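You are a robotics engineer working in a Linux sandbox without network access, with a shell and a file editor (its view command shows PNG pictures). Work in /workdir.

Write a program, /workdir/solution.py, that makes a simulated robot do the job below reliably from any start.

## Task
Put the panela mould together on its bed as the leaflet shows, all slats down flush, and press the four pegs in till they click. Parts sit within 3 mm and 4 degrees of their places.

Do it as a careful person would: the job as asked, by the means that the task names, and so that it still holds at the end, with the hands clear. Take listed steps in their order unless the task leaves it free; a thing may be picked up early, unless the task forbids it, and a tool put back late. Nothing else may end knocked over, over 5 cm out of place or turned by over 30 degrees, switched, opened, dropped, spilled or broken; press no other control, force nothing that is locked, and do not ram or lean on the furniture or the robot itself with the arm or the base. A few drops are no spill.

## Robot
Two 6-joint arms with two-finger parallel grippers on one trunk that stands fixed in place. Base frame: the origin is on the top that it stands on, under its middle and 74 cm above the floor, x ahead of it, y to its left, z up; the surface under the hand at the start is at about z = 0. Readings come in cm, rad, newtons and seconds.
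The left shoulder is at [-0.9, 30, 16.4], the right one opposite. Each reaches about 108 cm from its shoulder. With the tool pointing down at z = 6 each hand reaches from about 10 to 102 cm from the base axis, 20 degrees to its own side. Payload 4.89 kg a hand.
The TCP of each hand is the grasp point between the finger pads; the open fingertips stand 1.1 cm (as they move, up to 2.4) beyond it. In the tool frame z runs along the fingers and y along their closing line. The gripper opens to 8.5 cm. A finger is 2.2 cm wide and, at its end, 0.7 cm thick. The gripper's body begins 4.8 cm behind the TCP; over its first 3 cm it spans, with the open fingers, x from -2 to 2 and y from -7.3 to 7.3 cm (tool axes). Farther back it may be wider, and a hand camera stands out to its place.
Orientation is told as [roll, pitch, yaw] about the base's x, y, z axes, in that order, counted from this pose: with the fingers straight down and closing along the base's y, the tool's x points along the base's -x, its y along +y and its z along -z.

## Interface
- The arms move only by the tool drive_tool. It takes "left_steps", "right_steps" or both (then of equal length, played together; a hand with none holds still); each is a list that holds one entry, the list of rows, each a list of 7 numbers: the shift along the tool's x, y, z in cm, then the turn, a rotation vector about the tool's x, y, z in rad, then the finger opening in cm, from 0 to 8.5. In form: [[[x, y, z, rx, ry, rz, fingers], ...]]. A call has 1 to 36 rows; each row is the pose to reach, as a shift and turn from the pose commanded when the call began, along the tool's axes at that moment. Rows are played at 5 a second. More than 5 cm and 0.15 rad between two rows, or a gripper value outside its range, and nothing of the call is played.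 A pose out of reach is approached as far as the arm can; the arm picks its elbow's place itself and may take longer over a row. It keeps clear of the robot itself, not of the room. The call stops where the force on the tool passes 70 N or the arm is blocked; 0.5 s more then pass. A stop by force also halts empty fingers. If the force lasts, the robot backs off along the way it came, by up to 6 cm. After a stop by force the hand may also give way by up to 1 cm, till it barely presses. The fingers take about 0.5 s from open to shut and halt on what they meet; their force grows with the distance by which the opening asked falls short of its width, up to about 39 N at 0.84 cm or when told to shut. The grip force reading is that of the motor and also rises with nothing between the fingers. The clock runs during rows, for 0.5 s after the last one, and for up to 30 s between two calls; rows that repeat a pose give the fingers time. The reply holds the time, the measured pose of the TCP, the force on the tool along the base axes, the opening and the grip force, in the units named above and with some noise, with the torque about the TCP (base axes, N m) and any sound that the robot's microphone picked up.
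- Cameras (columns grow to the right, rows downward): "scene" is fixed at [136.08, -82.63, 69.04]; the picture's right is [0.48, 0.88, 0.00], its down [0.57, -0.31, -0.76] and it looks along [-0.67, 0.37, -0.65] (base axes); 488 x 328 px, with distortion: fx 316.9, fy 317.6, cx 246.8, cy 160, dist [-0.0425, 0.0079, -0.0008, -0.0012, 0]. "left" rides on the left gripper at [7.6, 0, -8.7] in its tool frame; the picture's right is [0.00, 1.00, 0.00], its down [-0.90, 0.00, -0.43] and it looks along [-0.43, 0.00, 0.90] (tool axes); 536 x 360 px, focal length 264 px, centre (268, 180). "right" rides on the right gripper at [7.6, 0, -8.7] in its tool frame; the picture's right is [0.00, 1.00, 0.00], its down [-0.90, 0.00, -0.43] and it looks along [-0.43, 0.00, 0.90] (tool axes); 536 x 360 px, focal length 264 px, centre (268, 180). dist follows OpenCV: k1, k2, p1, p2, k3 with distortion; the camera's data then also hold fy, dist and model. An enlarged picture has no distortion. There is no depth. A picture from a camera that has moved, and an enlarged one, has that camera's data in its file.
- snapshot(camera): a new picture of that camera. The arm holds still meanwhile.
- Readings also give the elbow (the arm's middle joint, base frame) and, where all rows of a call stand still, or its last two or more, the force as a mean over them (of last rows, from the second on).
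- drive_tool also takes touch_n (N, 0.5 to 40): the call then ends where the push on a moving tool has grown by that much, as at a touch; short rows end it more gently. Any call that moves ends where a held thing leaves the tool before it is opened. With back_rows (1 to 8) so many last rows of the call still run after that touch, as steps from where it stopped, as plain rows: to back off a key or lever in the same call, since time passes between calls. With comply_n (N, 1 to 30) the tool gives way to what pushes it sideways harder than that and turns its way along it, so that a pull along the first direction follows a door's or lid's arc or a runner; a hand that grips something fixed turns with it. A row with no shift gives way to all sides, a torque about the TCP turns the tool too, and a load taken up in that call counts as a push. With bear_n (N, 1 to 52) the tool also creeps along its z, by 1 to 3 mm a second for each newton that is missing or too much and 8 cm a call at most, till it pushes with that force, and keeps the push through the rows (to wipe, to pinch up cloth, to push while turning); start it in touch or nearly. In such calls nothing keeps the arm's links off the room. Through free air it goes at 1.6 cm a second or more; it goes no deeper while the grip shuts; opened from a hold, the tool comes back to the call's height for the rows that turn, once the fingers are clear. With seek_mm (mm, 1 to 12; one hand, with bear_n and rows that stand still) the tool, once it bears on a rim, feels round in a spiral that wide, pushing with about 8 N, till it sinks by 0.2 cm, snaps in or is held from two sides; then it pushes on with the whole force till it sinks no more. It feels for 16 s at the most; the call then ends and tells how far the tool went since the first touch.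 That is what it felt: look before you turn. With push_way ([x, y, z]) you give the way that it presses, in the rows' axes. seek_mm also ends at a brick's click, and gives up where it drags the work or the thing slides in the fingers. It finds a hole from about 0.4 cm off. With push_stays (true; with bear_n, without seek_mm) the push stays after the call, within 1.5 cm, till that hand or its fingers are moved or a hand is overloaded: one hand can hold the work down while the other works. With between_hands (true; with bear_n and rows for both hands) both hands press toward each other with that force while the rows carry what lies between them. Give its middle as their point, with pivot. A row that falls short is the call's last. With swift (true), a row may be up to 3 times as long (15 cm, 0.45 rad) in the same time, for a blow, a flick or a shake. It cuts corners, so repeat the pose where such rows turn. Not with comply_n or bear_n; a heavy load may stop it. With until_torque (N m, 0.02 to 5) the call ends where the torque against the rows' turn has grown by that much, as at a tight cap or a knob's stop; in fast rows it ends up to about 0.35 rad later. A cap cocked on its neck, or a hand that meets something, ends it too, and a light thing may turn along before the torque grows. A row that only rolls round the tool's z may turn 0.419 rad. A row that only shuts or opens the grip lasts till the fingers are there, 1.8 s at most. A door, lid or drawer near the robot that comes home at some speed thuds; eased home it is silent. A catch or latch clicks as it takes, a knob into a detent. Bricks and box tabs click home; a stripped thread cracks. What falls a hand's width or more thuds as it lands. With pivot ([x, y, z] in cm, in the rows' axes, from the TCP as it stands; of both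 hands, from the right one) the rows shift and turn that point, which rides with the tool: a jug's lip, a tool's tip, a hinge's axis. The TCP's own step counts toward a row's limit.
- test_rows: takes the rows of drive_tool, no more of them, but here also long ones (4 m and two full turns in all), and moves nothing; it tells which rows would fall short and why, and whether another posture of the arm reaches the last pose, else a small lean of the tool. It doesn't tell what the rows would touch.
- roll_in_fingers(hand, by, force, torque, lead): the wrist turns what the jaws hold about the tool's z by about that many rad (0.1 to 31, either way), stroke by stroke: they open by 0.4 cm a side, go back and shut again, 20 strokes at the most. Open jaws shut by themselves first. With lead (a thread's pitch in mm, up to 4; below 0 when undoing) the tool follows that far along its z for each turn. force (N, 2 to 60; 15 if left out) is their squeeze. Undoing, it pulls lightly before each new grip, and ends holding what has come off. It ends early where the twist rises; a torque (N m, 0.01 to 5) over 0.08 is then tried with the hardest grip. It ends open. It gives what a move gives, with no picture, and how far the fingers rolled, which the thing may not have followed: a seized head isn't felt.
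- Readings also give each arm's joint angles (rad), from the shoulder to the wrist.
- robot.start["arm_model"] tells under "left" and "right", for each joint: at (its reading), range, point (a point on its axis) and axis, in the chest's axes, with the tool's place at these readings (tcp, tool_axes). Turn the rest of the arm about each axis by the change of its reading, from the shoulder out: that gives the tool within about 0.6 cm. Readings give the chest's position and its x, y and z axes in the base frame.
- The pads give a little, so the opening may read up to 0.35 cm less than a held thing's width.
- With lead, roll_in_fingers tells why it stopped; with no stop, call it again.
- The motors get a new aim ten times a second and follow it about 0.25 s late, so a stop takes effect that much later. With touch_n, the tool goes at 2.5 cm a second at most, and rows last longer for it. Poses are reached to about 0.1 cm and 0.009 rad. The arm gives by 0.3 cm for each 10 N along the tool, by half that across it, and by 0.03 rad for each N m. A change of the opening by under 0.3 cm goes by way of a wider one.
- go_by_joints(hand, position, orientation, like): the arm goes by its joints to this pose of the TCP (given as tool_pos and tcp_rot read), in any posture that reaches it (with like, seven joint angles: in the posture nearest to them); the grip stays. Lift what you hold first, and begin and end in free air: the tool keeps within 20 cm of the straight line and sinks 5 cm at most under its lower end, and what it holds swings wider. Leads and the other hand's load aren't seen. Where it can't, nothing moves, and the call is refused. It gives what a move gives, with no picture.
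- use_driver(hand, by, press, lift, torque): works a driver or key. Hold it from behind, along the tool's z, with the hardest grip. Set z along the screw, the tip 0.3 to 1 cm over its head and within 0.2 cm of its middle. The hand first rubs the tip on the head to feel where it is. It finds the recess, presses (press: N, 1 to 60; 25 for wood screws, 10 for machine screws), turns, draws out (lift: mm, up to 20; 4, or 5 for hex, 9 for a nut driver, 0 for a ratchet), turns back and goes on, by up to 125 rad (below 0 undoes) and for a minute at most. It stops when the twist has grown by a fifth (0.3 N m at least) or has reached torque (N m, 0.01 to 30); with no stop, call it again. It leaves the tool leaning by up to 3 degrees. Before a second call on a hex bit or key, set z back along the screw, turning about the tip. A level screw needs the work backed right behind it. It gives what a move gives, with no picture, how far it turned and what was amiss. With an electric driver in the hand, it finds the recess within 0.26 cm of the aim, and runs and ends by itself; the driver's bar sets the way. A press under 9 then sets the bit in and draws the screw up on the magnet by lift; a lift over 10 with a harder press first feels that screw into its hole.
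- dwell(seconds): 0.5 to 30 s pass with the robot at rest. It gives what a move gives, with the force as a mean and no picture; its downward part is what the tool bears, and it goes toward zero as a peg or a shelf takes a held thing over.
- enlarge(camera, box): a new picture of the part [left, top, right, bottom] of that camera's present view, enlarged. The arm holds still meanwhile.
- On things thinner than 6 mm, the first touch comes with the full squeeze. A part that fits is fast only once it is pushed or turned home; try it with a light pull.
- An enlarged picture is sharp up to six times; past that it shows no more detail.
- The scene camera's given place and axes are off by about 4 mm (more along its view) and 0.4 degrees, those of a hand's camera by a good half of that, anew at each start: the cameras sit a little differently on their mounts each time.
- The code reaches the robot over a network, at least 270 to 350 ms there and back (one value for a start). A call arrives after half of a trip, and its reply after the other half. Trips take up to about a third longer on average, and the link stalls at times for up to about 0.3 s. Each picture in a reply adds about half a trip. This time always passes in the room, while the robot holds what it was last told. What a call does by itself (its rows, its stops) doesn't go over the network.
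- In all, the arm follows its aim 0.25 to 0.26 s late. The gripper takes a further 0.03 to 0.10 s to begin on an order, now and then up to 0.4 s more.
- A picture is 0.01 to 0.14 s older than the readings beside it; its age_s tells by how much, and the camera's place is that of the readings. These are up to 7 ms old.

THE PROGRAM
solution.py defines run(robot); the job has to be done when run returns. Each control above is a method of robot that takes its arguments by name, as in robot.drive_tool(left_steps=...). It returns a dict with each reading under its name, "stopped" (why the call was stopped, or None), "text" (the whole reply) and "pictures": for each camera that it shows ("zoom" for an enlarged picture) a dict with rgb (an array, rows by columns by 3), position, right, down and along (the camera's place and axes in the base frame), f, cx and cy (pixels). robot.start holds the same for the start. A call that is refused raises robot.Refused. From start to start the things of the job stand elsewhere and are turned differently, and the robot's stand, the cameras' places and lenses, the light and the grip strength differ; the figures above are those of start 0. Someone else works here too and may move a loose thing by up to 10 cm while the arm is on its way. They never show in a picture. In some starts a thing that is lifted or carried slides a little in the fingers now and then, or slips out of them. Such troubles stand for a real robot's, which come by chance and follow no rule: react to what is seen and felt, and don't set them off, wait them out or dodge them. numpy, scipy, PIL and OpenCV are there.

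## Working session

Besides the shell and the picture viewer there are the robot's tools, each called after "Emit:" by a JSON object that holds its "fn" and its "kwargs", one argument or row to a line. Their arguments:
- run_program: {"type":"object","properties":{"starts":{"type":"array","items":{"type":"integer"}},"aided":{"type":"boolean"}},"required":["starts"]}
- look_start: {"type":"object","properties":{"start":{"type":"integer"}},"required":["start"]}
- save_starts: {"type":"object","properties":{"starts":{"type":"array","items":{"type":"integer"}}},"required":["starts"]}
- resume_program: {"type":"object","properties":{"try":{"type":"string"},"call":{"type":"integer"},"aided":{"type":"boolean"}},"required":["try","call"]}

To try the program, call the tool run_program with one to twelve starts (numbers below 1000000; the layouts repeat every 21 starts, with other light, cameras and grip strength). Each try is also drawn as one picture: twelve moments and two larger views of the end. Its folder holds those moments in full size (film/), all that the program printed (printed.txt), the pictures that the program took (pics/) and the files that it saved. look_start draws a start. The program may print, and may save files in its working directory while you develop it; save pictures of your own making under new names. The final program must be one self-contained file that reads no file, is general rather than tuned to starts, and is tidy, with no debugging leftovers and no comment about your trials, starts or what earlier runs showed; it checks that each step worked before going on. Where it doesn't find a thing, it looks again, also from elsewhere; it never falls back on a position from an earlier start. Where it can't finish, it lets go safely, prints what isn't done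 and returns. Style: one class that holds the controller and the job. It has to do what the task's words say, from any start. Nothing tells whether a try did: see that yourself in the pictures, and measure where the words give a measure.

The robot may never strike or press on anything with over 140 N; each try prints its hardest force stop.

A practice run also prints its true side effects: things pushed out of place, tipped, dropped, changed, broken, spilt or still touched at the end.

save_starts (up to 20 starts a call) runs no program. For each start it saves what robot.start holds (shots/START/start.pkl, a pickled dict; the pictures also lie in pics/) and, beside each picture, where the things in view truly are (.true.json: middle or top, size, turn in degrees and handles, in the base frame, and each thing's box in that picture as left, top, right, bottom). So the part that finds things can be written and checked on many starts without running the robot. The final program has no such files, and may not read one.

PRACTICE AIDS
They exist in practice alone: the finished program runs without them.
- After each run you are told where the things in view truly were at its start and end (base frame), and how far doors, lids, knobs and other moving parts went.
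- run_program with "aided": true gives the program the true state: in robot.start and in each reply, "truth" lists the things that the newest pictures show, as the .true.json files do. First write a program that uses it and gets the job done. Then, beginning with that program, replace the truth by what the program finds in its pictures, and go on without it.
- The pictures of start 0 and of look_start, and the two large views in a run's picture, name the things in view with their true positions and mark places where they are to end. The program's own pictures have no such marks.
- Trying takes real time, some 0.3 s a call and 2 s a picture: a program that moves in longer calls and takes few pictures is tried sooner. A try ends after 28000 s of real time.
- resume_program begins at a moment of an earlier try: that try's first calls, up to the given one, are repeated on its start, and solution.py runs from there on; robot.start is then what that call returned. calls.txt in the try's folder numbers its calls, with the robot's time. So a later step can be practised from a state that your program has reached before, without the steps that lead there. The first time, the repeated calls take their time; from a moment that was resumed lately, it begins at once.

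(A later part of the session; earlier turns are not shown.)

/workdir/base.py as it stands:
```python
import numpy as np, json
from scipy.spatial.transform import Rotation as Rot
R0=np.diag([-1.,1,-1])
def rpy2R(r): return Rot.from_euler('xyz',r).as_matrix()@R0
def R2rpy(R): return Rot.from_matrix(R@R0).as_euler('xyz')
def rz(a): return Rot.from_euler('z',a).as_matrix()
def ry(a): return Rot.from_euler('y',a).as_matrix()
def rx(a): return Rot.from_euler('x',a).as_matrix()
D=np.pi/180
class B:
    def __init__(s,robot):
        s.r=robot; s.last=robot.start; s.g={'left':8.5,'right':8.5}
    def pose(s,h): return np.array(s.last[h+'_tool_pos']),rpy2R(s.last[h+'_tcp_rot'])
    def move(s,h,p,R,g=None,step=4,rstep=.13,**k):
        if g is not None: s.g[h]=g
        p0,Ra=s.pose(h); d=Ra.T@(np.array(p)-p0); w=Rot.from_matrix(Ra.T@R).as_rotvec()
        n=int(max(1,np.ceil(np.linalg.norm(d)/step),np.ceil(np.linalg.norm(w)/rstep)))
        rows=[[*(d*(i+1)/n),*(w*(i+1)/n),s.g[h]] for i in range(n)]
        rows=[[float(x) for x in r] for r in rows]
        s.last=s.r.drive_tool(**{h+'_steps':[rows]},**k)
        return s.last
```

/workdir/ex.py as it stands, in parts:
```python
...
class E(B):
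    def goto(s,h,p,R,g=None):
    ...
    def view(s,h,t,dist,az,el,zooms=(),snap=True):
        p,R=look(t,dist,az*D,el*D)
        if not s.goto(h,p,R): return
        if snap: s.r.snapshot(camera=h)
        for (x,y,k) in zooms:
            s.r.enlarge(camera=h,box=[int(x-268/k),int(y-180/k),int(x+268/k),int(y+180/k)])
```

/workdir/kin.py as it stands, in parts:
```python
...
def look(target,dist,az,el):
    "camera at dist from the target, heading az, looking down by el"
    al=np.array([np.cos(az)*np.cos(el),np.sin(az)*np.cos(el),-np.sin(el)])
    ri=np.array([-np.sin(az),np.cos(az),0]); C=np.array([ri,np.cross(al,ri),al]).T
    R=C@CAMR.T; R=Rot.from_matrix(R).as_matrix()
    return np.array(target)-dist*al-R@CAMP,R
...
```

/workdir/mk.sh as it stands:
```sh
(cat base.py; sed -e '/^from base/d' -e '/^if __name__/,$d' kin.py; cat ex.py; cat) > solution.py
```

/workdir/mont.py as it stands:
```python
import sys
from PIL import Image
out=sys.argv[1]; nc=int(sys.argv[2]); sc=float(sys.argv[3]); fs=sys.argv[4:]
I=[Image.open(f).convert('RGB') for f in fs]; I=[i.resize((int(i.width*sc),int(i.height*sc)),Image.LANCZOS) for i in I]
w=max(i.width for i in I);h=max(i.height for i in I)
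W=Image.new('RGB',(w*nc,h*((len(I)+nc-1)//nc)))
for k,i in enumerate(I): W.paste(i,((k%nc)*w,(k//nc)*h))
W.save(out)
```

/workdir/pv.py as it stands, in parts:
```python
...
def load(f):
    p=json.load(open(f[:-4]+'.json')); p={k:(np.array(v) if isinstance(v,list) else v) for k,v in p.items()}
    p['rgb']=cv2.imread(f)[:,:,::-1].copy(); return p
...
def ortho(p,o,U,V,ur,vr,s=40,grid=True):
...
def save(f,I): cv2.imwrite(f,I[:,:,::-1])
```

```bash
cd /workdir; python3 - <<'E'
from pv import *
import pickle
for s in range(21):
    S=pickle.load(open(f'shots/{s}/start.pkl','rb'))
    print(s,[(c,p['rgb'].shape[:2],p['f'],p['cx'],p['cy'],p.get('model')) for c,p in S['pictures'].items()],np.round(S['pictures']['scene']['position']),S['left_tool_pos'],S['right_tool_pos'])
import scipy; print(cv2.__version__,scipy.__version__,np.__version__)
D=np.pi/180
def fr(y): return np.array([np.cos(y*D),np.sin(y*D),0]),np.array([-np.sin(y*D),np.cos(y*D),0])
P='runs/005_start4/pics/'
u,v=fr(46); a=ortho(load(P+'033_zoom.png'),[28.5,-5.5,1.2],u,v,(-11.5,11.5),(-2.5,2.5),65)
u,v=fr(45); b=ortho(load('runs/005_start11/pics/033_zoom.png'),[32.4,2.6,2.2],u,v,(-11.5,11.5),(-2.5,2.5),65)
u,v=fr(49); c=ortho(load(P+'038_zoom.png'),[42.9,-20.4,4.6],u,v,(-11.5,11.5),(-2.5,2.5),65)
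u,v=fr(44); d=ortho(load(P+'055_zoom.png'),[84.9,-56.9,4.6],u,v,(-14.5,14.5),(-2.5,2.5),51.55)
d=cv2.resize(d,(a.shape[1],d.shape[0]))
save('v/a.png',np.vstack([a,b,c,d]))
E
```

```text
0 [('scene', (328, 488), 316.9, 246.8, 160.0, 'radial'), ('right', (360, 536), 263.9, 268.0, 180.0, None), ('left', (360, 536), 263.9, 268.0, 180.0, None)] [136. -83.  69.] [56.06, -2.09, 31.14] [36.17, -54.45, 29.92]
1 [('scene', (328, 488), 426.6, 246.8, 160.0, 'radial'), ('right', (360, 536), 263.9, 268.0, 180.0, None), ('left', (360, 536), 263.9, 268.0, 180.0, None)] [177. -56. 101.] [38.53, -4.66, 35.0] [40.8, -58.7, 29.75]
2 [('scene', (328, 488), 314.7, 246.8, 160.0, 'radial'), ('right', (360, 536), 263.9, 268.0, 180.0, None), ('left', (360, 536), 263.9, 268.0, 180.0, None)] [125. -58.  99.] [47.0, -6.63, 27.19] [48.1, -60.17, 33.88]
3 [('scene', (328, 488), 378.1, 246.8, 160.0, 'radial'), ('right', (360, 536), 263.9, 268.0, 180.0, None), ('left', (360, 536), 263.9, 268.0, 180.0, None)] [149. -18.  69.] [47.43, -2.46, 29.95] [46.64, -58.12, 33.47]
4 [('scene', (328, 488), 426.6, 246.8, 160.0, 'radial'), ('right', (360, 536), 263.9, 268.0, 180.0, None), ('left', (360, 536), 263.9, 268.0, 180.0, None)] [157. -48. 112.] [47.11, -5.77, 25.16] [39.42, -55.27, 25.7]
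5 [('scene', (328, 488), 425.2, 246.8, 160.0, 'radial'), ('right', (360, 536), 263.9, 268.0, 180.0, None), ('left', (360, 536), 263.9, 268.0, 180.0, None)] [150. -21.  74.] [38.51, -5.14, 35.03] [40.25, -44.33, 32.31]
6 [('scene', (328, 488), 316.4, 246.8, 160.0, 'radial'), ('right', (360, 536), 263.9, 268.0, 180.0, None), ('left', (360, 536), 263.9, 268.0, 180.0, None)] [125. -54.  92.] [47.38, -2.81, 29.73] [33.9, -50.75, 31.78]
7 [('scene', (328, 488), 426.6, 246.8, 160.0, 'radial'), ('right', (360, 536), 263.9, 268.0, 180.0, None), ('left', (360, 536), 263.9, 268.0, 180.0, None)] [192. -63. 134.] [59.55, -2.56, 27.94] [46.7, -52.79, 33.21]
8 [('scene', (328, 488), 307.9, 246.8, 160.0, 'radial'), ('right', (360, 536), 263.9, 268.0, 180.0, None), ('left', (360, 536), 263.9, 268.0, 180.0, None)] [146. -58.  77.] [55.32, -9.35, 25.45] [36.68, -55.52, 25.2]
9 [('scene', (328, 488), 426.6, 246.8, 160.0, 'radial'), ('right', (360, 536), 263.9, 268.0, 180.0, None), ('left', (360, 536), 263.9, 268.0, 180.0, None)] [161. -51. 118.] [47.39, -2.74, 28.55] [35.89, -52.32, 31.5]
10 [('scene', (328, 488), 395.4, 246.8, 160.0, 'radial'), ('right', (360, 536), 263.9, 268.0, 180.0, None), ('left', (360, 536), 263.9, 268.0, 180.0, None)] [144. -45.  90.] [55.38, -8.91, 28.22] [37.96, -50.35, 27.92]
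11 [('scene', (328, 488), 400.6, 246.8, 160.0, 'radial'), ('right', (360, 536), 263.9, 268.0, 180.0, None), ('left', (360, 536), 263.9, 268.0, 180.0, None)] [148. -52. 120.] [55.68, -6.84, 30.87] [38.78, -51.4, 31.7]
12 [('scene', (328, 488), 342.1, 246.8, 160.0, 'radial'), ('right', (360, 536), 263.9, 268.0, 180.0, None), ('left', (360, 536), 263.9, 268.0, 180.0, None)] [145. -39.  78.] [38.33, -6.31, 33.98] [51.17, -54.92, 35.64]
13 [('scene', (328, 488), 426.6, 246.8, 160.0, 'radial'), ('right', (360, 536), 263.9, 268.0, 180.0, None), ('left', (360, 536), 263.9, 268.0, 180.0, None)] [165. -44. 101.] [38.45, -5.5, 33.68] [37.61, -51.87, 27.68]
14 [('scene', (328, 488), 367.8, 246.8, 160.0, 'radial'), ('right', (360, 536), 263.9, 268.0, 180.0, None), ('left', (360, 536), 263.9, 268.0, 180.0, None)] [139. -48.  94.] [47.45, -1.76, 28.52] [42.72, -59.06, 31.68]
15 [('scene', (328, 488), 338.1, 246.8, 160.0, 'radial'), ('right', (360, 536), 263.9, 268.0, 180.0, None), ('left', (360, 536), 263.9, 268.0, 180.0, None)] [142. -37.  68.] [38.41, -5.71, 35.39] [55.87, -57.85, 25.95]
16 [('scene', (328, 488), 360.1, 246.8, 160.0, 'radial'), ('right', (360, 536), 263.9, 268.0, 180.0, None), ('left', (360, 536), 263.9, 268.0, 180.0, None)] [69. 46. 67.] [47.26, -4.26, 26.36] [35.19, -51.99, 25.74]
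17 [('scene', (328, 488), 321.0, 246.8, 160.0, 'radial'), ('right', (360, 536), 263.9, 268.0, 180.0, None), ('left', (360, 536), 263.9, 268.0, 180.0, None)] [121. -57. 100.] [47.43, -2.4, 26.54] [42.74, -54.0, 32.76]
18 [('scene', (328, 488), 413.2, 246.8, 160.0, 'radial'), ('right', (360, 536), 263.9, 268.0, 180.0, None), ('left', (360, 536), 263.9, 268.0, 180.0, None)] [ 37.  74. 103.] [38.5, -5.08, 29.34] [53.38, -57.91, 32.96]
19 [('scene', (328, 488), 294.5, 246.8, 160.0, 'radial'), ('right', (360, 536), 263.9, 268.0, 180.0, None), ('left', (360, 536), 263.9, 268.0, 180.0, None)] [56. 27. 85.] [38.82, -1.43, 34.81] [40.65, -57.93, 29.84]
20 [('scene', (328, 488), 289.3, 246.8, 160.0, 'radial'), ('right', (360, 536), 263.9, 268.0, 180.0, None), ('left', (360, 536), 263.9, 268.0, 180.0, None)] [122. -72.  89.] [38.36, -6.07, 32.31] [37.2, -49.63, 27.49]
4.12.0 1.16.1 2.3.5
```

View /workdir/v/a.png

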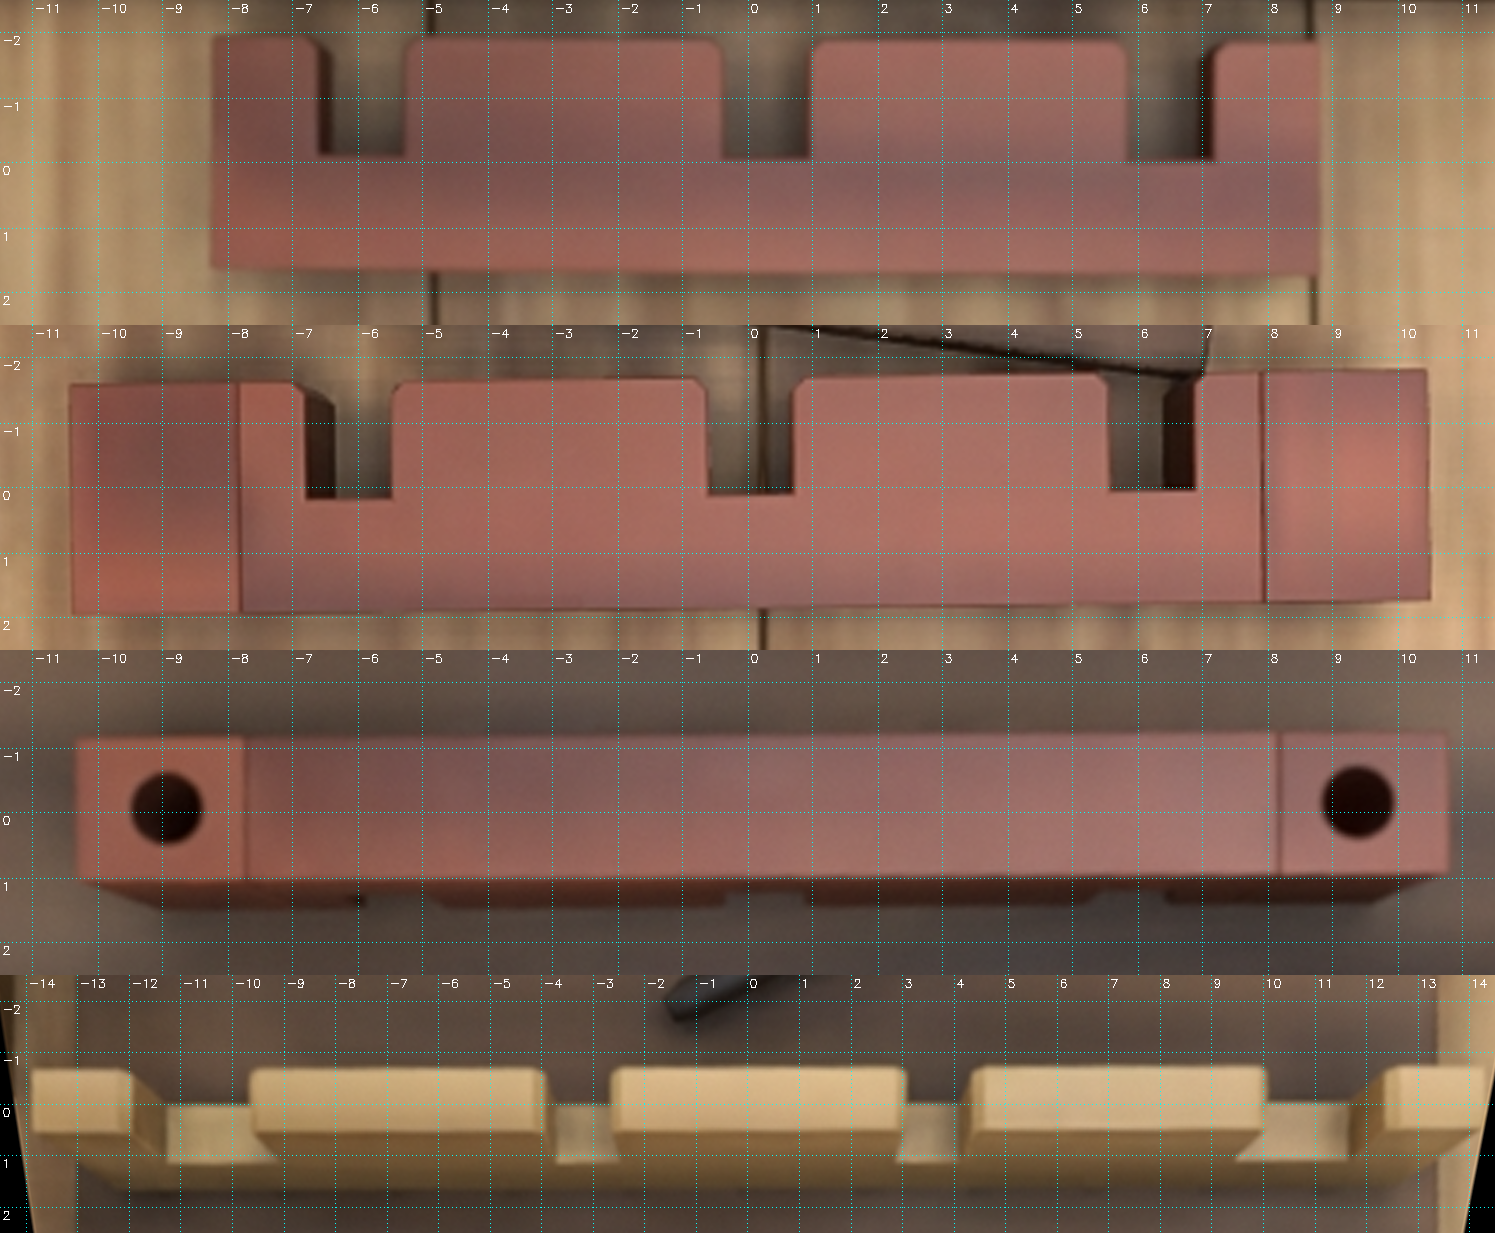

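```bash
cd /workdir; sh mk.sh <<'E'
def run(robot):
    b=E(robot); T=robot.start['truth']
    b.goto('left',np.array([35,10,32.]),R0)
    c=np.array([62,-28,25.])
    b.goto('right',c+[0,0,8],R0)
    b.goto('right',c,rz(-45*D)@R0)
    b.view('left',c+[0,0,5],45,-45,5,[])
    for g in (8.5,4.0,2.5,0):
        b.goto('right',c,rz(-45*D)@R0,g)
        robot.enlarge(camera='left',box=[178,110,358,230])
    b.goto('right',c,rz(45*D)@R0,2.5)
    robot.enlarge(camera='left',box=[178,110,358,230])
    robot.snapshot(camera='left')
    print(b.last['text'])
    for g in (2.5,1.2,0):
        b.goto('right',c,rz(45*D)@R0,g); robot.snapshot(camera='right')
    b.goto('right',np.array([70,-28,35.]),rz(45*D)@R0,8.5)
    b.view('left',np.array([47,-66,13.]),70,-65,20,[(268,180,2)])
    b.view('left',np.array([30,-45,40.]),65,-95,0,[])
    print(b.last['text'])
    robot.snapshot(camera='scene')
E
```

```text
(no output)
```

Emit:
{"fn": "run_program", "kwargs": {
  "starts": [11],
  "aided": true
}}

```text
start 11: the program ran to its end; ended at 39 s after 29 calls; force stops 0; side effects: none; picture: runs/006_start11/film.png
truly, at the start (base frame, cm): panela mould bed middle [62.3, -39.7, 2.2], turned -42.0 degrees; long slat middle [95.6, -66.5, 2.8], turned -134.0 degrees; long slat middle [91.7, -62.7, 2.8], turned -134.0 degrees; long slat middle [85.2, -61.0, 2.8], turned -137.0 degrees; cross slat middle [53.8, -12.4, 2.8], turned 54.0 degrees; end beam middle [32.4, 2.6, 1.1], turned 45.0 degrees; cross slat middle [35.0, -11.1, 2.8], turned -127.0 degrees; end beam middle [40.5, -21.7, 2.8], turned 53.0 degrees; locking peg middle [66.3, -63.1, 3.5], turned 52.0 degrees; locking peg middle [78.6, -51.6, 1.4], turned -79.0 degrees; locking peg middle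 [76.0, -55.5, 1.8], turned -41.0 degrees; locking peg middle [83.0, -32.7, 3.5], turned -129.0 degrees; mould leaflet middle [47.1, -66.3, 13.3], turned 127.0 degrees; cross slat board middle [40.1, -13.3, 0.5], turned 142.0 degrees
truly, at the end (base frame, cm): panela mould bed middle [62.3, -39.7, 2.2], turned -42.0 degrees; long slat middle [95.6, -66.5, 2.8], turned -134.0 degrees; long slat middle [91.7, -62.7, 2.8], turned -134.0 degrees; long slat middle [85.2, -61.0, 2.8], turned -137.0 degrees; cross slat middle [53.8, -12.4, 2.8], turned 54.0 degrees; end beam middle [32.4, 2.6, 1.1], turned 45.0 degrees; cross slat middle [35.0, -11.1, 2.8], turned -127.0 degrees; end beam middle [40.5, -21.7, 2.8], turned 53.0 degrees; locking peg middle [66.3, -63.1, 3.5], turned 52.0 degrees; locking peg middle [78.6, -51.6, 1.4], turned -79.0 degrees; locking peg middle [76.0, -55.5, 1.8], turned -41.0 degrees; locking peg middle [83.0, -32.7, 3.5], turned -129.0 degrees; red t-shirt middle [19.1, 15.5, 3.5]
time_s: 23.2
left_tool_pos: [38.27, -4.34, 36.02]
left_tcp_rot: [0.004, -1.038, -0.789]
left_ft_force: [-0.6, 0.1, -0.2]
left_wrist_torque: [-0.02, -0.01, 0.02]
left_gripper_width: 8.5
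left_grip_force: 0.0
left_joint angles: [0.686, -0.141, 0.0, 2.211, 3.107, 1.485, -0.052]
left_elbow: [0.97, 45.14, 58.64]
right_tool_pos: [62.05, -27.93, 24.99]
right_tcp_rot: [0.0, 0.002, 0.787]
right_ft_force: [0.1, 0.0, -0.4]
right_wrist_torque: [0.04, -0.01, -0.01]
right_gripper_width: 2.45
right_grip_force: 0.0
right_joint angles: [0.012, 0.19, 0.0, 1.609, 1.799, 1.573, -0.775]
right_elbow: [13.9, -41.1, 58.26]
right joints allow a turn about the tool's z of: [3.84, -2.269]
chest position: [0.01, -0.0, 16.4]
chest axes: [[1.0, 0.0, 0.0], [0.0, 1.0, 0.0], [0.0, 0.0, 1.0]]
time_s: 38.0
left_tool_pos: [34.62, 8.69, 42.82]
left_tcp_rot: [-0.014, -1.129, -1.643]
left_ft_force: [-0.5, 0.1, 0.2]
left_wrist_torque: [0.04, 0.01, 0.0]
left_gripper_width: 8.5
left_grip_force: 0.0
left_joint angles: [-0.063, -0.461, 0.0, 1.988, 1.22, 0.464, -1.904]
left_elbow: [-12.76, 40.16, 54.78]
right_tool_pos: [69.94, -28.06, 35.24]
right_tcp_rot: [-0.002, -0.004, 0.785]
right_ft_force: [-0.5, 0.8, 1.3]
right_wrist_torque: [0.01, 0.02, 0.01]
right_gripper_width: 8.53
right_grip_force: 0.0
right_joint angles: [0.009, 0.358, 0.0, 1.131, 1.492, 1.569, -0.777]
right_elbow: [21.05, -41.27, 56.23]
left joints allow a turn about the tool's z of: [1.047, -4.887]
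chest position: [0.01, -0.0, 16.4]
chest axes: [[1.0, 0.0, 0.0], [0.0, 1.0, 0.0], [0.0, 0.0, 1.0]]
```

```bash
cd /workdir; P=$(ls -d runs/*start11 | tail -1); echo $P; cat $P/printed.txt; ls $P/pics/*.png | xargs -n1 basename | tr '\n' ' '; python3 mont.py v/a.png 3 1 $(ls $P/pics/*.png | tail -n +4)
```

```text
runs/006_start11
time_s: 23.2
left_tool_pos: [38.27, -4.34, 36.02]
left_tcp_rot: [0.004, -1.038, -0.789]
left_ft_force: [-0.6, 0.1, -0.2]
left_wrist_torque: [-0.02, -0.01, 0.02]
left_gripper_width: 8.5
left_grip_force: 0.0
left_joint angles: [0.686, -0.141, 0.0, 2.211, 3.107, 1.485, -0.052]
left_elbow: [0.97, 45.14, 58.64]
right_tool_pos: [62.05, -27.93, 24.99]
right_tcp_rot: [0.0, 0.002, 0.787]
right_ft_force: [0.1, 0.0, -0.4]
right_wrist_torque: [0.04, -0.01, -0.01]
right_gripper_width: 2.45
right_grip_force: 0.0
right_joint angles: [0.012, 0.19, 0.0, 1.609, 1.799, 1.573, -0.775]
right_elbow: [13.9, -41.1, 58.26]
right joints allow a turn about the tool's z of: [3.84, -2.269]
chest position: [0.01, -0.0, 16.4]
chest axes: [[1.0, 0.0, 0.0], [0.0, 1.0, 0.0], [0.0, 0.0, 1.0]]
time_s: 38.0
left_tool_pos: [34.62, 8.69, 42.82]
left_tcp_rot: [-0.014, -1.129, -1.643]
left_ft_force: [-0.5, 0.1, 0.2]
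left_wrist_torque: [0.04, 0.01, 0.0]
left_gripper_width: 8.5
left_grip_force: 0.0
left_joint angles: [-0.063, -0.461, 0.0, 1.988, 1.22, 0.464, -1.904]
left_elbow: [-12.76, 40.16, 54.78]
right_tool_pos: [69.94, -28.06, 35.24]
right_tcp_rot: [-0.002, -0.004, 0.785]
right_ft_force: [-0.5, 0.8, 1.3]
right_wrist_torque: [0.01, 0.02, 0.01]
right_gripper_width: 8.53
right_grip_force: 0.0
right_joint angles: [0.009, 0.358, 0.0, 1.131, 1.492, 1.569, -0.777]
right_elbow: [21.05, -41.27, 56.23]
left joints allow a turn about the tool's z of: [1.047, -4.887]
chest position: [0.01, -0.0, 16.4]
chest axes: [[1.0, 0.0, 0.0], [0.0, 1.0, 0.0], [0.0, 0.0, 1.0]]
000_left.png 000_right.png 000_scene.png 007_left.png 009_zoom.png 011_zoom.png 014_zoom.png 016_zoom.png 019_zoom.png 020_left.png 022_right.png 024_right.png 027_right.png 030_left.png 031_zoom.png 034_left.png 035_scene.png 
```

View /workdir/v/a.png

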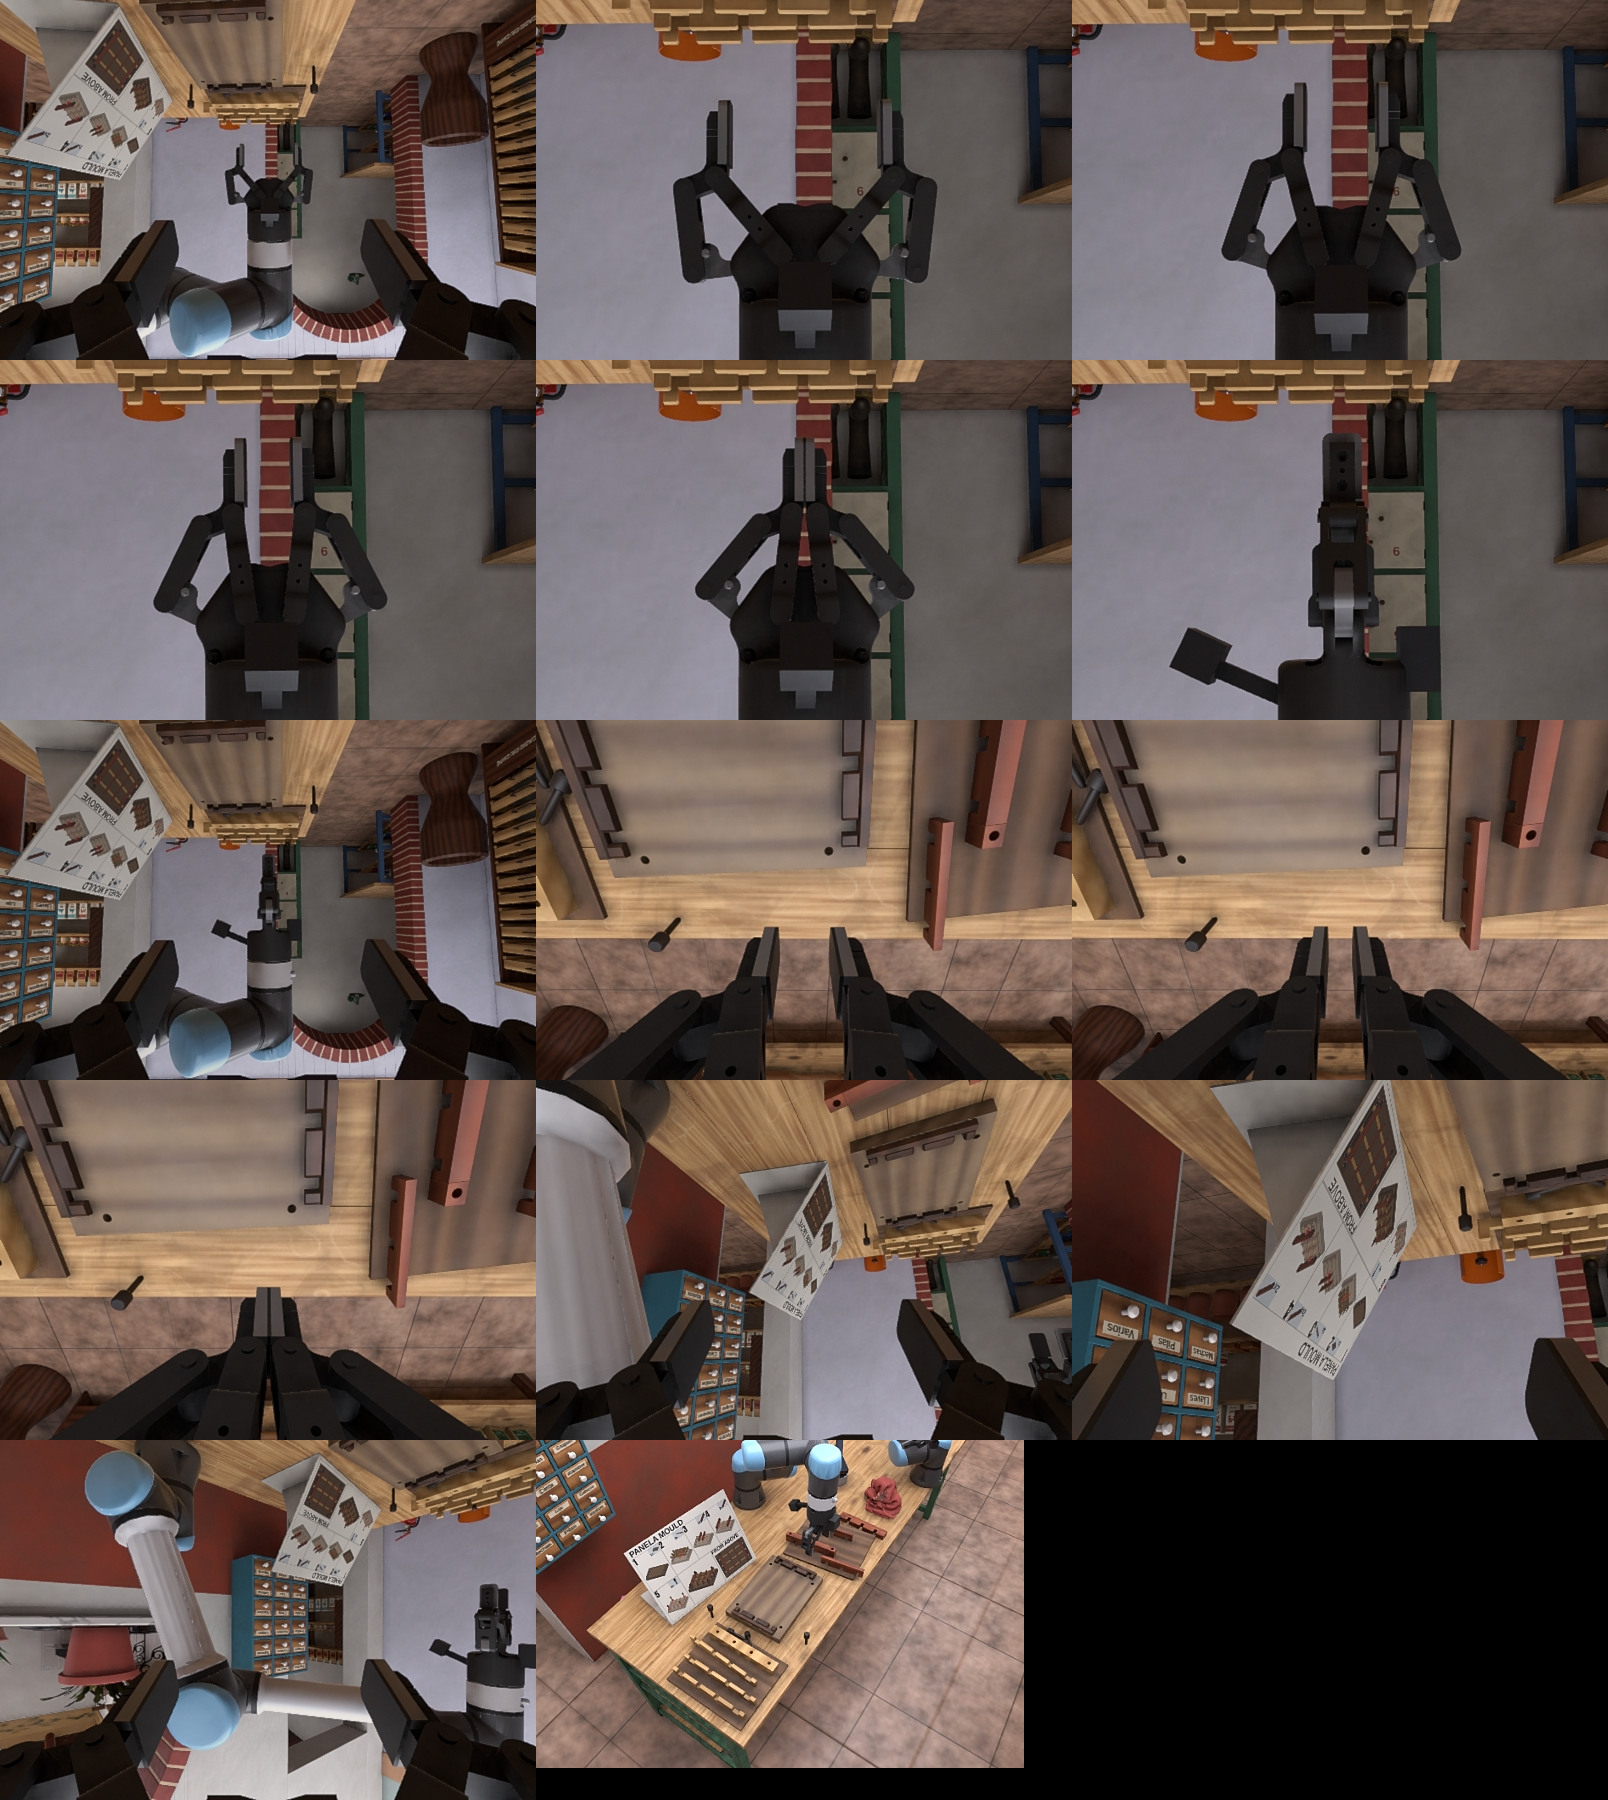

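```bash
cd /workdir; python3 - <<'E'
from pv import *
P='runs/006_start11/pics/'
c=[62,-28,25];Y=np.array([1,1,0])/2**.5;Z=[0,0,-1]
g=lambda I:(255*(I/255.)**.6).astype(np.uint8)
A=[g(ortho(load(P+f),c,Y,Z,(-8,8),(-15,3),30)) for f in('009_zoom.png','011_zoom.png','016_zoom.png')]
b=g(ortho(load(P+'019_zoom.png'),c,-Y,Z,(-6,10),(-15,3),30))
p=load(P+'020_left.png')
d=g(ortho(p,c,-Y,Z,(-14,34),(-34,20),10,True))[:540,:480]
e=g(ortho(load(P+'014_zoom.png'),c,Y,Z,(-8,8),(-15,3),30))
save('v/a.png',np.vstack([np.hstack(A),np.hstack([e,b,d])]))
E
```

```text
(no output)
```

View /workdir/v/a.png

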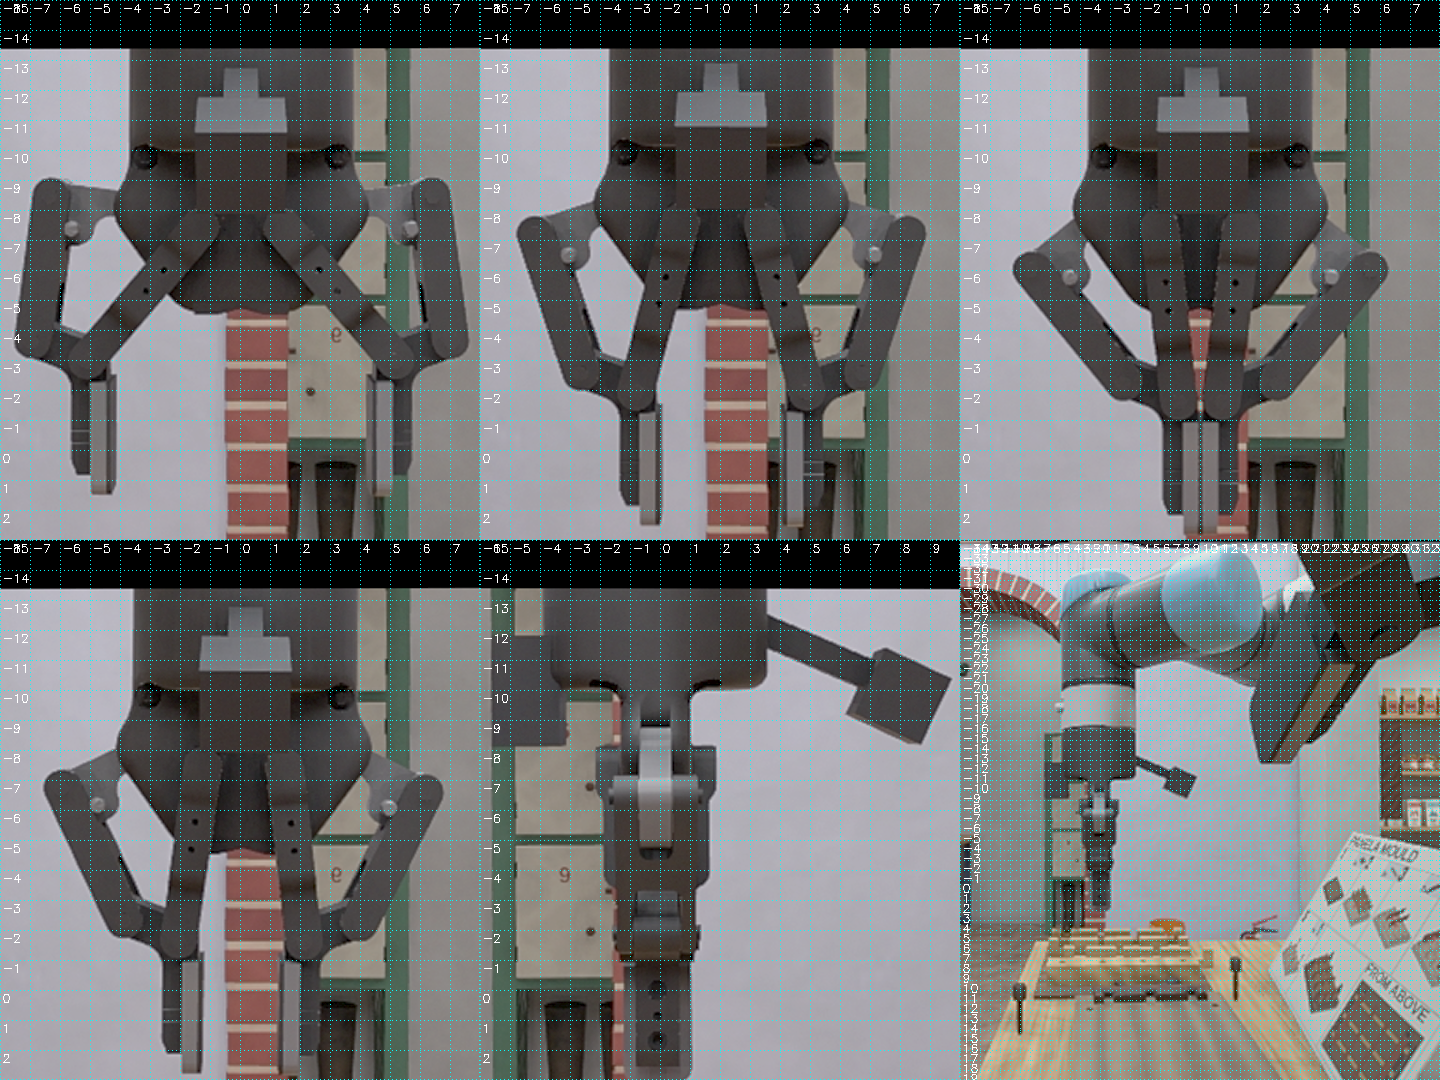

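```bash
cd /workdir; sh mk.sh <<'E'
def run(robot):
    b=E(robot); T=robot.start['truth']
    ab=lambda a,b,z:np.array([(a+b)/2**.5,(b-a)/2**.5,z])
    p,R=b.pose('right'); b.goto('right',np.array([p[0],p[1],36]),R)
    b.goto('left',np.array([38,38,36.]),R0)
    seen={}
    for a,bb,el in((26,14,72),(42,24,72),(58,14,72),(74,24,72),(90,14,72),(104,24,70),(114,14,64),(124,22,56)):
        p,R=look(ab(a,bb,0),40/np.sin(el*D),-45*D,el*D)
        b.goto('right',p,R)
        r=robot.snapshot(camera='right')
        for t in r['truth']: seen[(t['name'],tuple(t['centre']))]=t
        if a==74: robot.snapshot(camera='scene')
    bed=[t for t in T if t['name']=='panela mould bed'][0]; c=np.array(bed['centre'])
    b.view('right',c,36,-45,60,[(268,160,1.6)],False)
    b.view('right',c,34,45,75,[(268,160,1.6)],False)
    b.view('right',c,34,-135,75,[(268,160,1.6)],False)
    for t in T: seen[(t['name'],tuple(t['centre']))]=t
    json.dump(list(seen.values()),open('truth.json','w'))
E
```

```text
(no output)
```

Emit:
{"fn": "run_program", "kwargs": {
  "starts": [0,3,8],
  "aided": true
}}

```text
start 0: the program ran to its end; ended at 39 s after 25 calls; force stops 0; side effects: none; picture: runs/007_start0/film.png
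truly, at the start (base frame, cm): panela mould bed middle [66.0, -41.9, 2.2], turned 139.0 degrees; long slat middle [99.3, -64.1, 2.8], turned 53.0 degrees; long slat middle [87.8, -70.0, 2.8], turned -134.0 degrees; long slat middle [90.2, -60.8, 2.8], turned -131.0 degrees; cross slat middle [51.0, -25.2, 2.8], turned -126.0 degrees; end beam middle [43.6, -23.4, 2.8], turned -143.0 degrees; cross slat middle [44.0, -14.6, 2.8], turned -139.0 degrees; end beam middle [37.4, -1.6, 2.5], turned -51.0 degrees; locking peg middle [100.8, -55.3, 1.8], turned -29.0 degrees; locking peg middle [70.8, -65.2, 3.5], turned -129.0 degrees; locking peg middle [100.3, -69.3, 1.8], turned -65.0 degrees; locking peg middle [84.7, -37.9, 3.5], turned 48.0 degrees; mould leaflet middle [52.0, -70.4, 13.3], turned 126.0 degrees; cross slat board middle [45.6, -16.5, 0.5], turned 131.0 degrees
truly, at the end (base frame, cm): panela mould bed middle [66.0, -41.9, 2.2], turned 139.0 degrees; long slat middle [99.3, -64.1, 2.8], turned 53.0 degrees; long slat middle [87.8, -70.0, 2.8], turned -134.0 degrees; long slat middle [90.2, -60.8, 2.8], turned -131.0 degrees; cross slat middle [51.0, -25.2, 2.8], turned -126.0 degrees; end beam middle [43.6, -23.4, 2.8], turned -143.0 degrees; cross slat middle [44.0, -14.6, 2.8], turned -139.0 degrees; end beam middle [37.4, -1.6, 2.5], turned -51.0 degrees; locking peg middle [100.8, -55.3, 1.8], turned -29.0 degrees; locking peg middle [70.8, -65.2, 3.5], turned -129.0 degrees; locking peg middle [100.3, -69.3, 1.8], turned -65.0 degrees; locking peg middle [84.7, -37.9, 3.5], turned 48.0 degrees; mould leaflet middle [52.0, -70.4, 13.3], turned 126.0 degrees; long slat board middle [91.3, -61.8, 2.3], turned 139.0 degrees; cross slat board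 middle [45.6, -16.5, 0.5], turned 131.0 degrees; red t-shirt middle [22.7, 11.9, 3.5]
unreachable [ 90.38799923 -59.27530086  32.5257582 ]

start 3: the program ran to its end; ended at 42 s after 25 calls; force stops 0; side effects: none; picture: runs/007_start3/film.png
truly, at the start (base frame, cm): panela mould bed middle [62.9, -39.8, 2.2], turned -132.0 degrees; long slat middle [95.2, -70.2, 2.8], turned 54.0 degrees; long slat middle [89.7, -64.0, 2.8], turned -140.0 degrees; long slat middle [86.1, -59.9, 2.8], turned -140.0 degrees; cross slat middle [49.9, -28.1, 1.1], turned 28.0 degrees; end beam middle [41.0, -22.4, 2.8], turned 44.0 degrees; cross slat middle [38.9, -12.2, 2.8], turned -137.0 degrees; end beam middle [27.8, -2.3, 2.5], turned 173.0 degrees; locking peg middle [85.2, -34.4, 3.5], turned -165.0 degrees; locking peg middle [75.5, -49.3, 0.8], turned -179.0 degrees; locking peg middle [87.4, -53.8, 1.8], turned -51.0 degrees; locking peg middle [93.8, -44.7, 3.5], turned 42.0 degrees; mould leaflet middle [43.4, -62.8, 13.3], turned 143.0 degrees; cross slat board middle [40.6, -14.0, 0.5], turned 133.0 degrees; red t-shirt middle [19.1, 15.5, 3.5]
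truly, at the end (base frame, cm): panela mould bed middle [62.9, -39.8, 2.2], turned -132.0 degrees; long slat middle [95.2, -70.2, 2.8], turned 54.0 degrees; long slat middle [89.7, -64.0, 2.8], turned -140.0 degrees; long slat middle [86.1, -59.9, 2.8], turned -140.0 degrees; cross slat middle [49.9, -28.1, 1.1], turned 28.0 degrees; end beam middle [41.0, -22.4, 2.8], turned 44.0 degrees; cross slat middle [38.9, -12.2, 2.8], turned -137.0 degrees; end beam middle [27.8, -2.3, 2.5], turned 173.0 degrees; locking peg middle [85.2, -34.4, 3.5], turned -165.0 degrees; locking peg middle [75.5, -49.3, 0.8], turned -179.0 degrees; locking peg middle [87.4, -53.8, 1.8], turned -51.0 degrees; locking peg middle [93.8, -44.7, 3.5], turned 42.0 degrees; mould leaflet middle [43.4, -62.8, 13.3], turned 143.0 degrees; long slat board middle [87.1, -61.0, 2.3], turned 130.0 degrees; cross slat board middle [40.6, -14.0, 0.5], turned 133.0 degrees; red t-shirt middle [19.1, 15.5, 3.5]
unreachable [ 90.38799923 -59.27530086  32.5257582 ]

start 8: the program ran to its end; ended at 40 s after 25 calls; force stops 0; side effects: none; picture: runs/007_start8/film.png
truly, at the start (base frame, cm): panela mould bed middle [64.3, -43.4, 2.2], turned 137.0 degrees; long slat middle [84.7, -73.0, 2.8], turned -136.0 degrees; long slat middle [103.5, -72.0, 1.8], turned 47.0 degrees; long slat middle [89.1, -60.2, 2.8], turned 44.0 degrees; cross slat middle [36.0, -4.7, 1.8], turned -137.0 degrees; end beam middle [57.1, -20.5, 2.8], turned 39.0 degrees; cross slat middle [43.8, -17.0, 2.8], turned -135.0 degrees; end beam middle [39.6, -12.7, 2.8], turned -135.0 degrees; locking peg middle [92.9, -41.6, 3.5], turned -108.0 degrees; locking peg middle [87.0, -47.4, 1.4],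 turned 110.0 degrees; locking peg middle [78.8, -68.2, 4.0], turned 47.0 degrees; locking peg middle [85.6, -39.9, 3.5], turned 113.0 degrees; mould leaflet middle [42.0, -62.4, 13.3], turned 135.0 degrees; cross slat board middle [45.6, -18.7, 0.5], turned 135.0 degrees; red t-shirt middle [22.7, 11.9, 3.5]
truly, at the end (base frame, cm): panela mould bed middle [64.3, -43.4, 2.2], turned 137.0 degrees; long slat middle [84.7, -73.0, 2.8], turned -136.0 degrees; long slat middle [103.5, -72.0, 1.8], turned 47.0 degrees; long slat middle [89.1, -60.2, 2.8], turned 44.0 degrees; cross slat middle [36.0, -4.7, 1.8], turned -137.0 degrees; end beam middle [57.1, -20.5, 2.8], turned 39.0 degrees; cross slat middle [43.8, -17.0, 2.8], turned -135.0 degrees; end beam middle [39.6, -12.7, 2.8], turned -135.0 degrees; locking peg middle [92.9, -41.6, 3.5], turned -108.0 degrees; locking peg middle [87.0, -47.4, 1.4], turned 110.0 degrees; locking peg middle [78.8, -68.2, 4.0], turned 47.0 degrees; locking peg middle [85.6, -39.9, 3.5], turned 113.0 degrees; mould leaflet middle [42.0, -62.4, 13.3], turned 135.0 degrees; long slat board middle [90.2, -63.3, 2.3], turned 135.0 degrees; cross slat board middle [45.6, -18.7, 0.5], turned 135.0 degrees; red t-shirt middle [22.7, 11.9, 3.5]
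unreachable [ 90.38799923 -59.27530086  32.5257582 ]
```

```bash
cd /workdir; P=$(ls -d runs/*start8 | tail -1); echo $P; ls $P; cat $P/printed.txt; python3 mont.py v/a.png 3 1 $(ls $P/pics/*.png | tail -n +4)
```

```text
runs/007_start8
calls.txt
film
film.png
pics
printed.txt
solution.py
truth.json
unreachable [ 90.38799923 -59.27530086  32.5257582 ]
```

View /workdir/v/a.png

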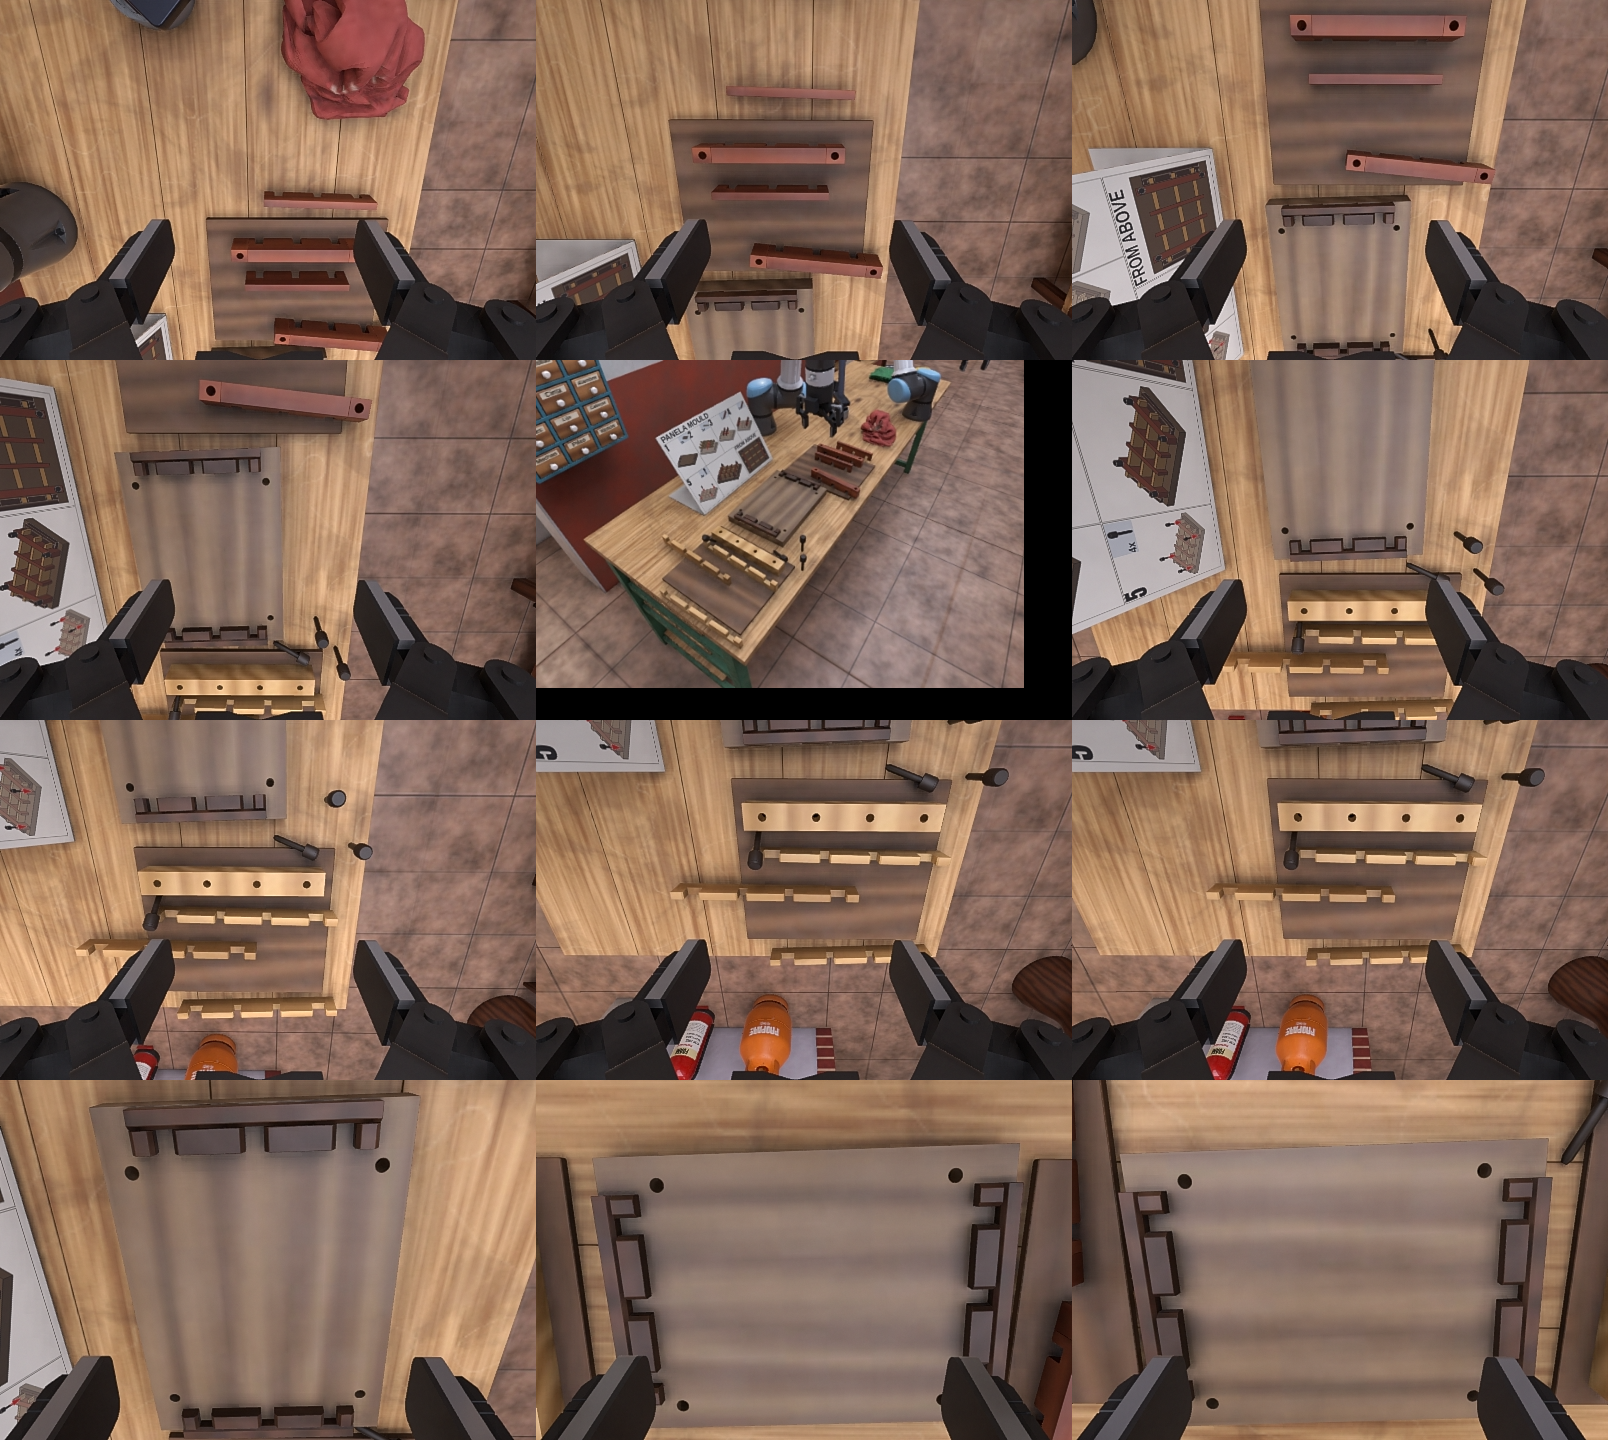

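```bash
cd /workdir; sed -i 's/(124,22,56)):/(120,24,50)):/; s#40/np.sin(el\*D)#(40 if el>55 else 32)/np.sin(el*D)#' solution.py
```

```text
(no output)
```

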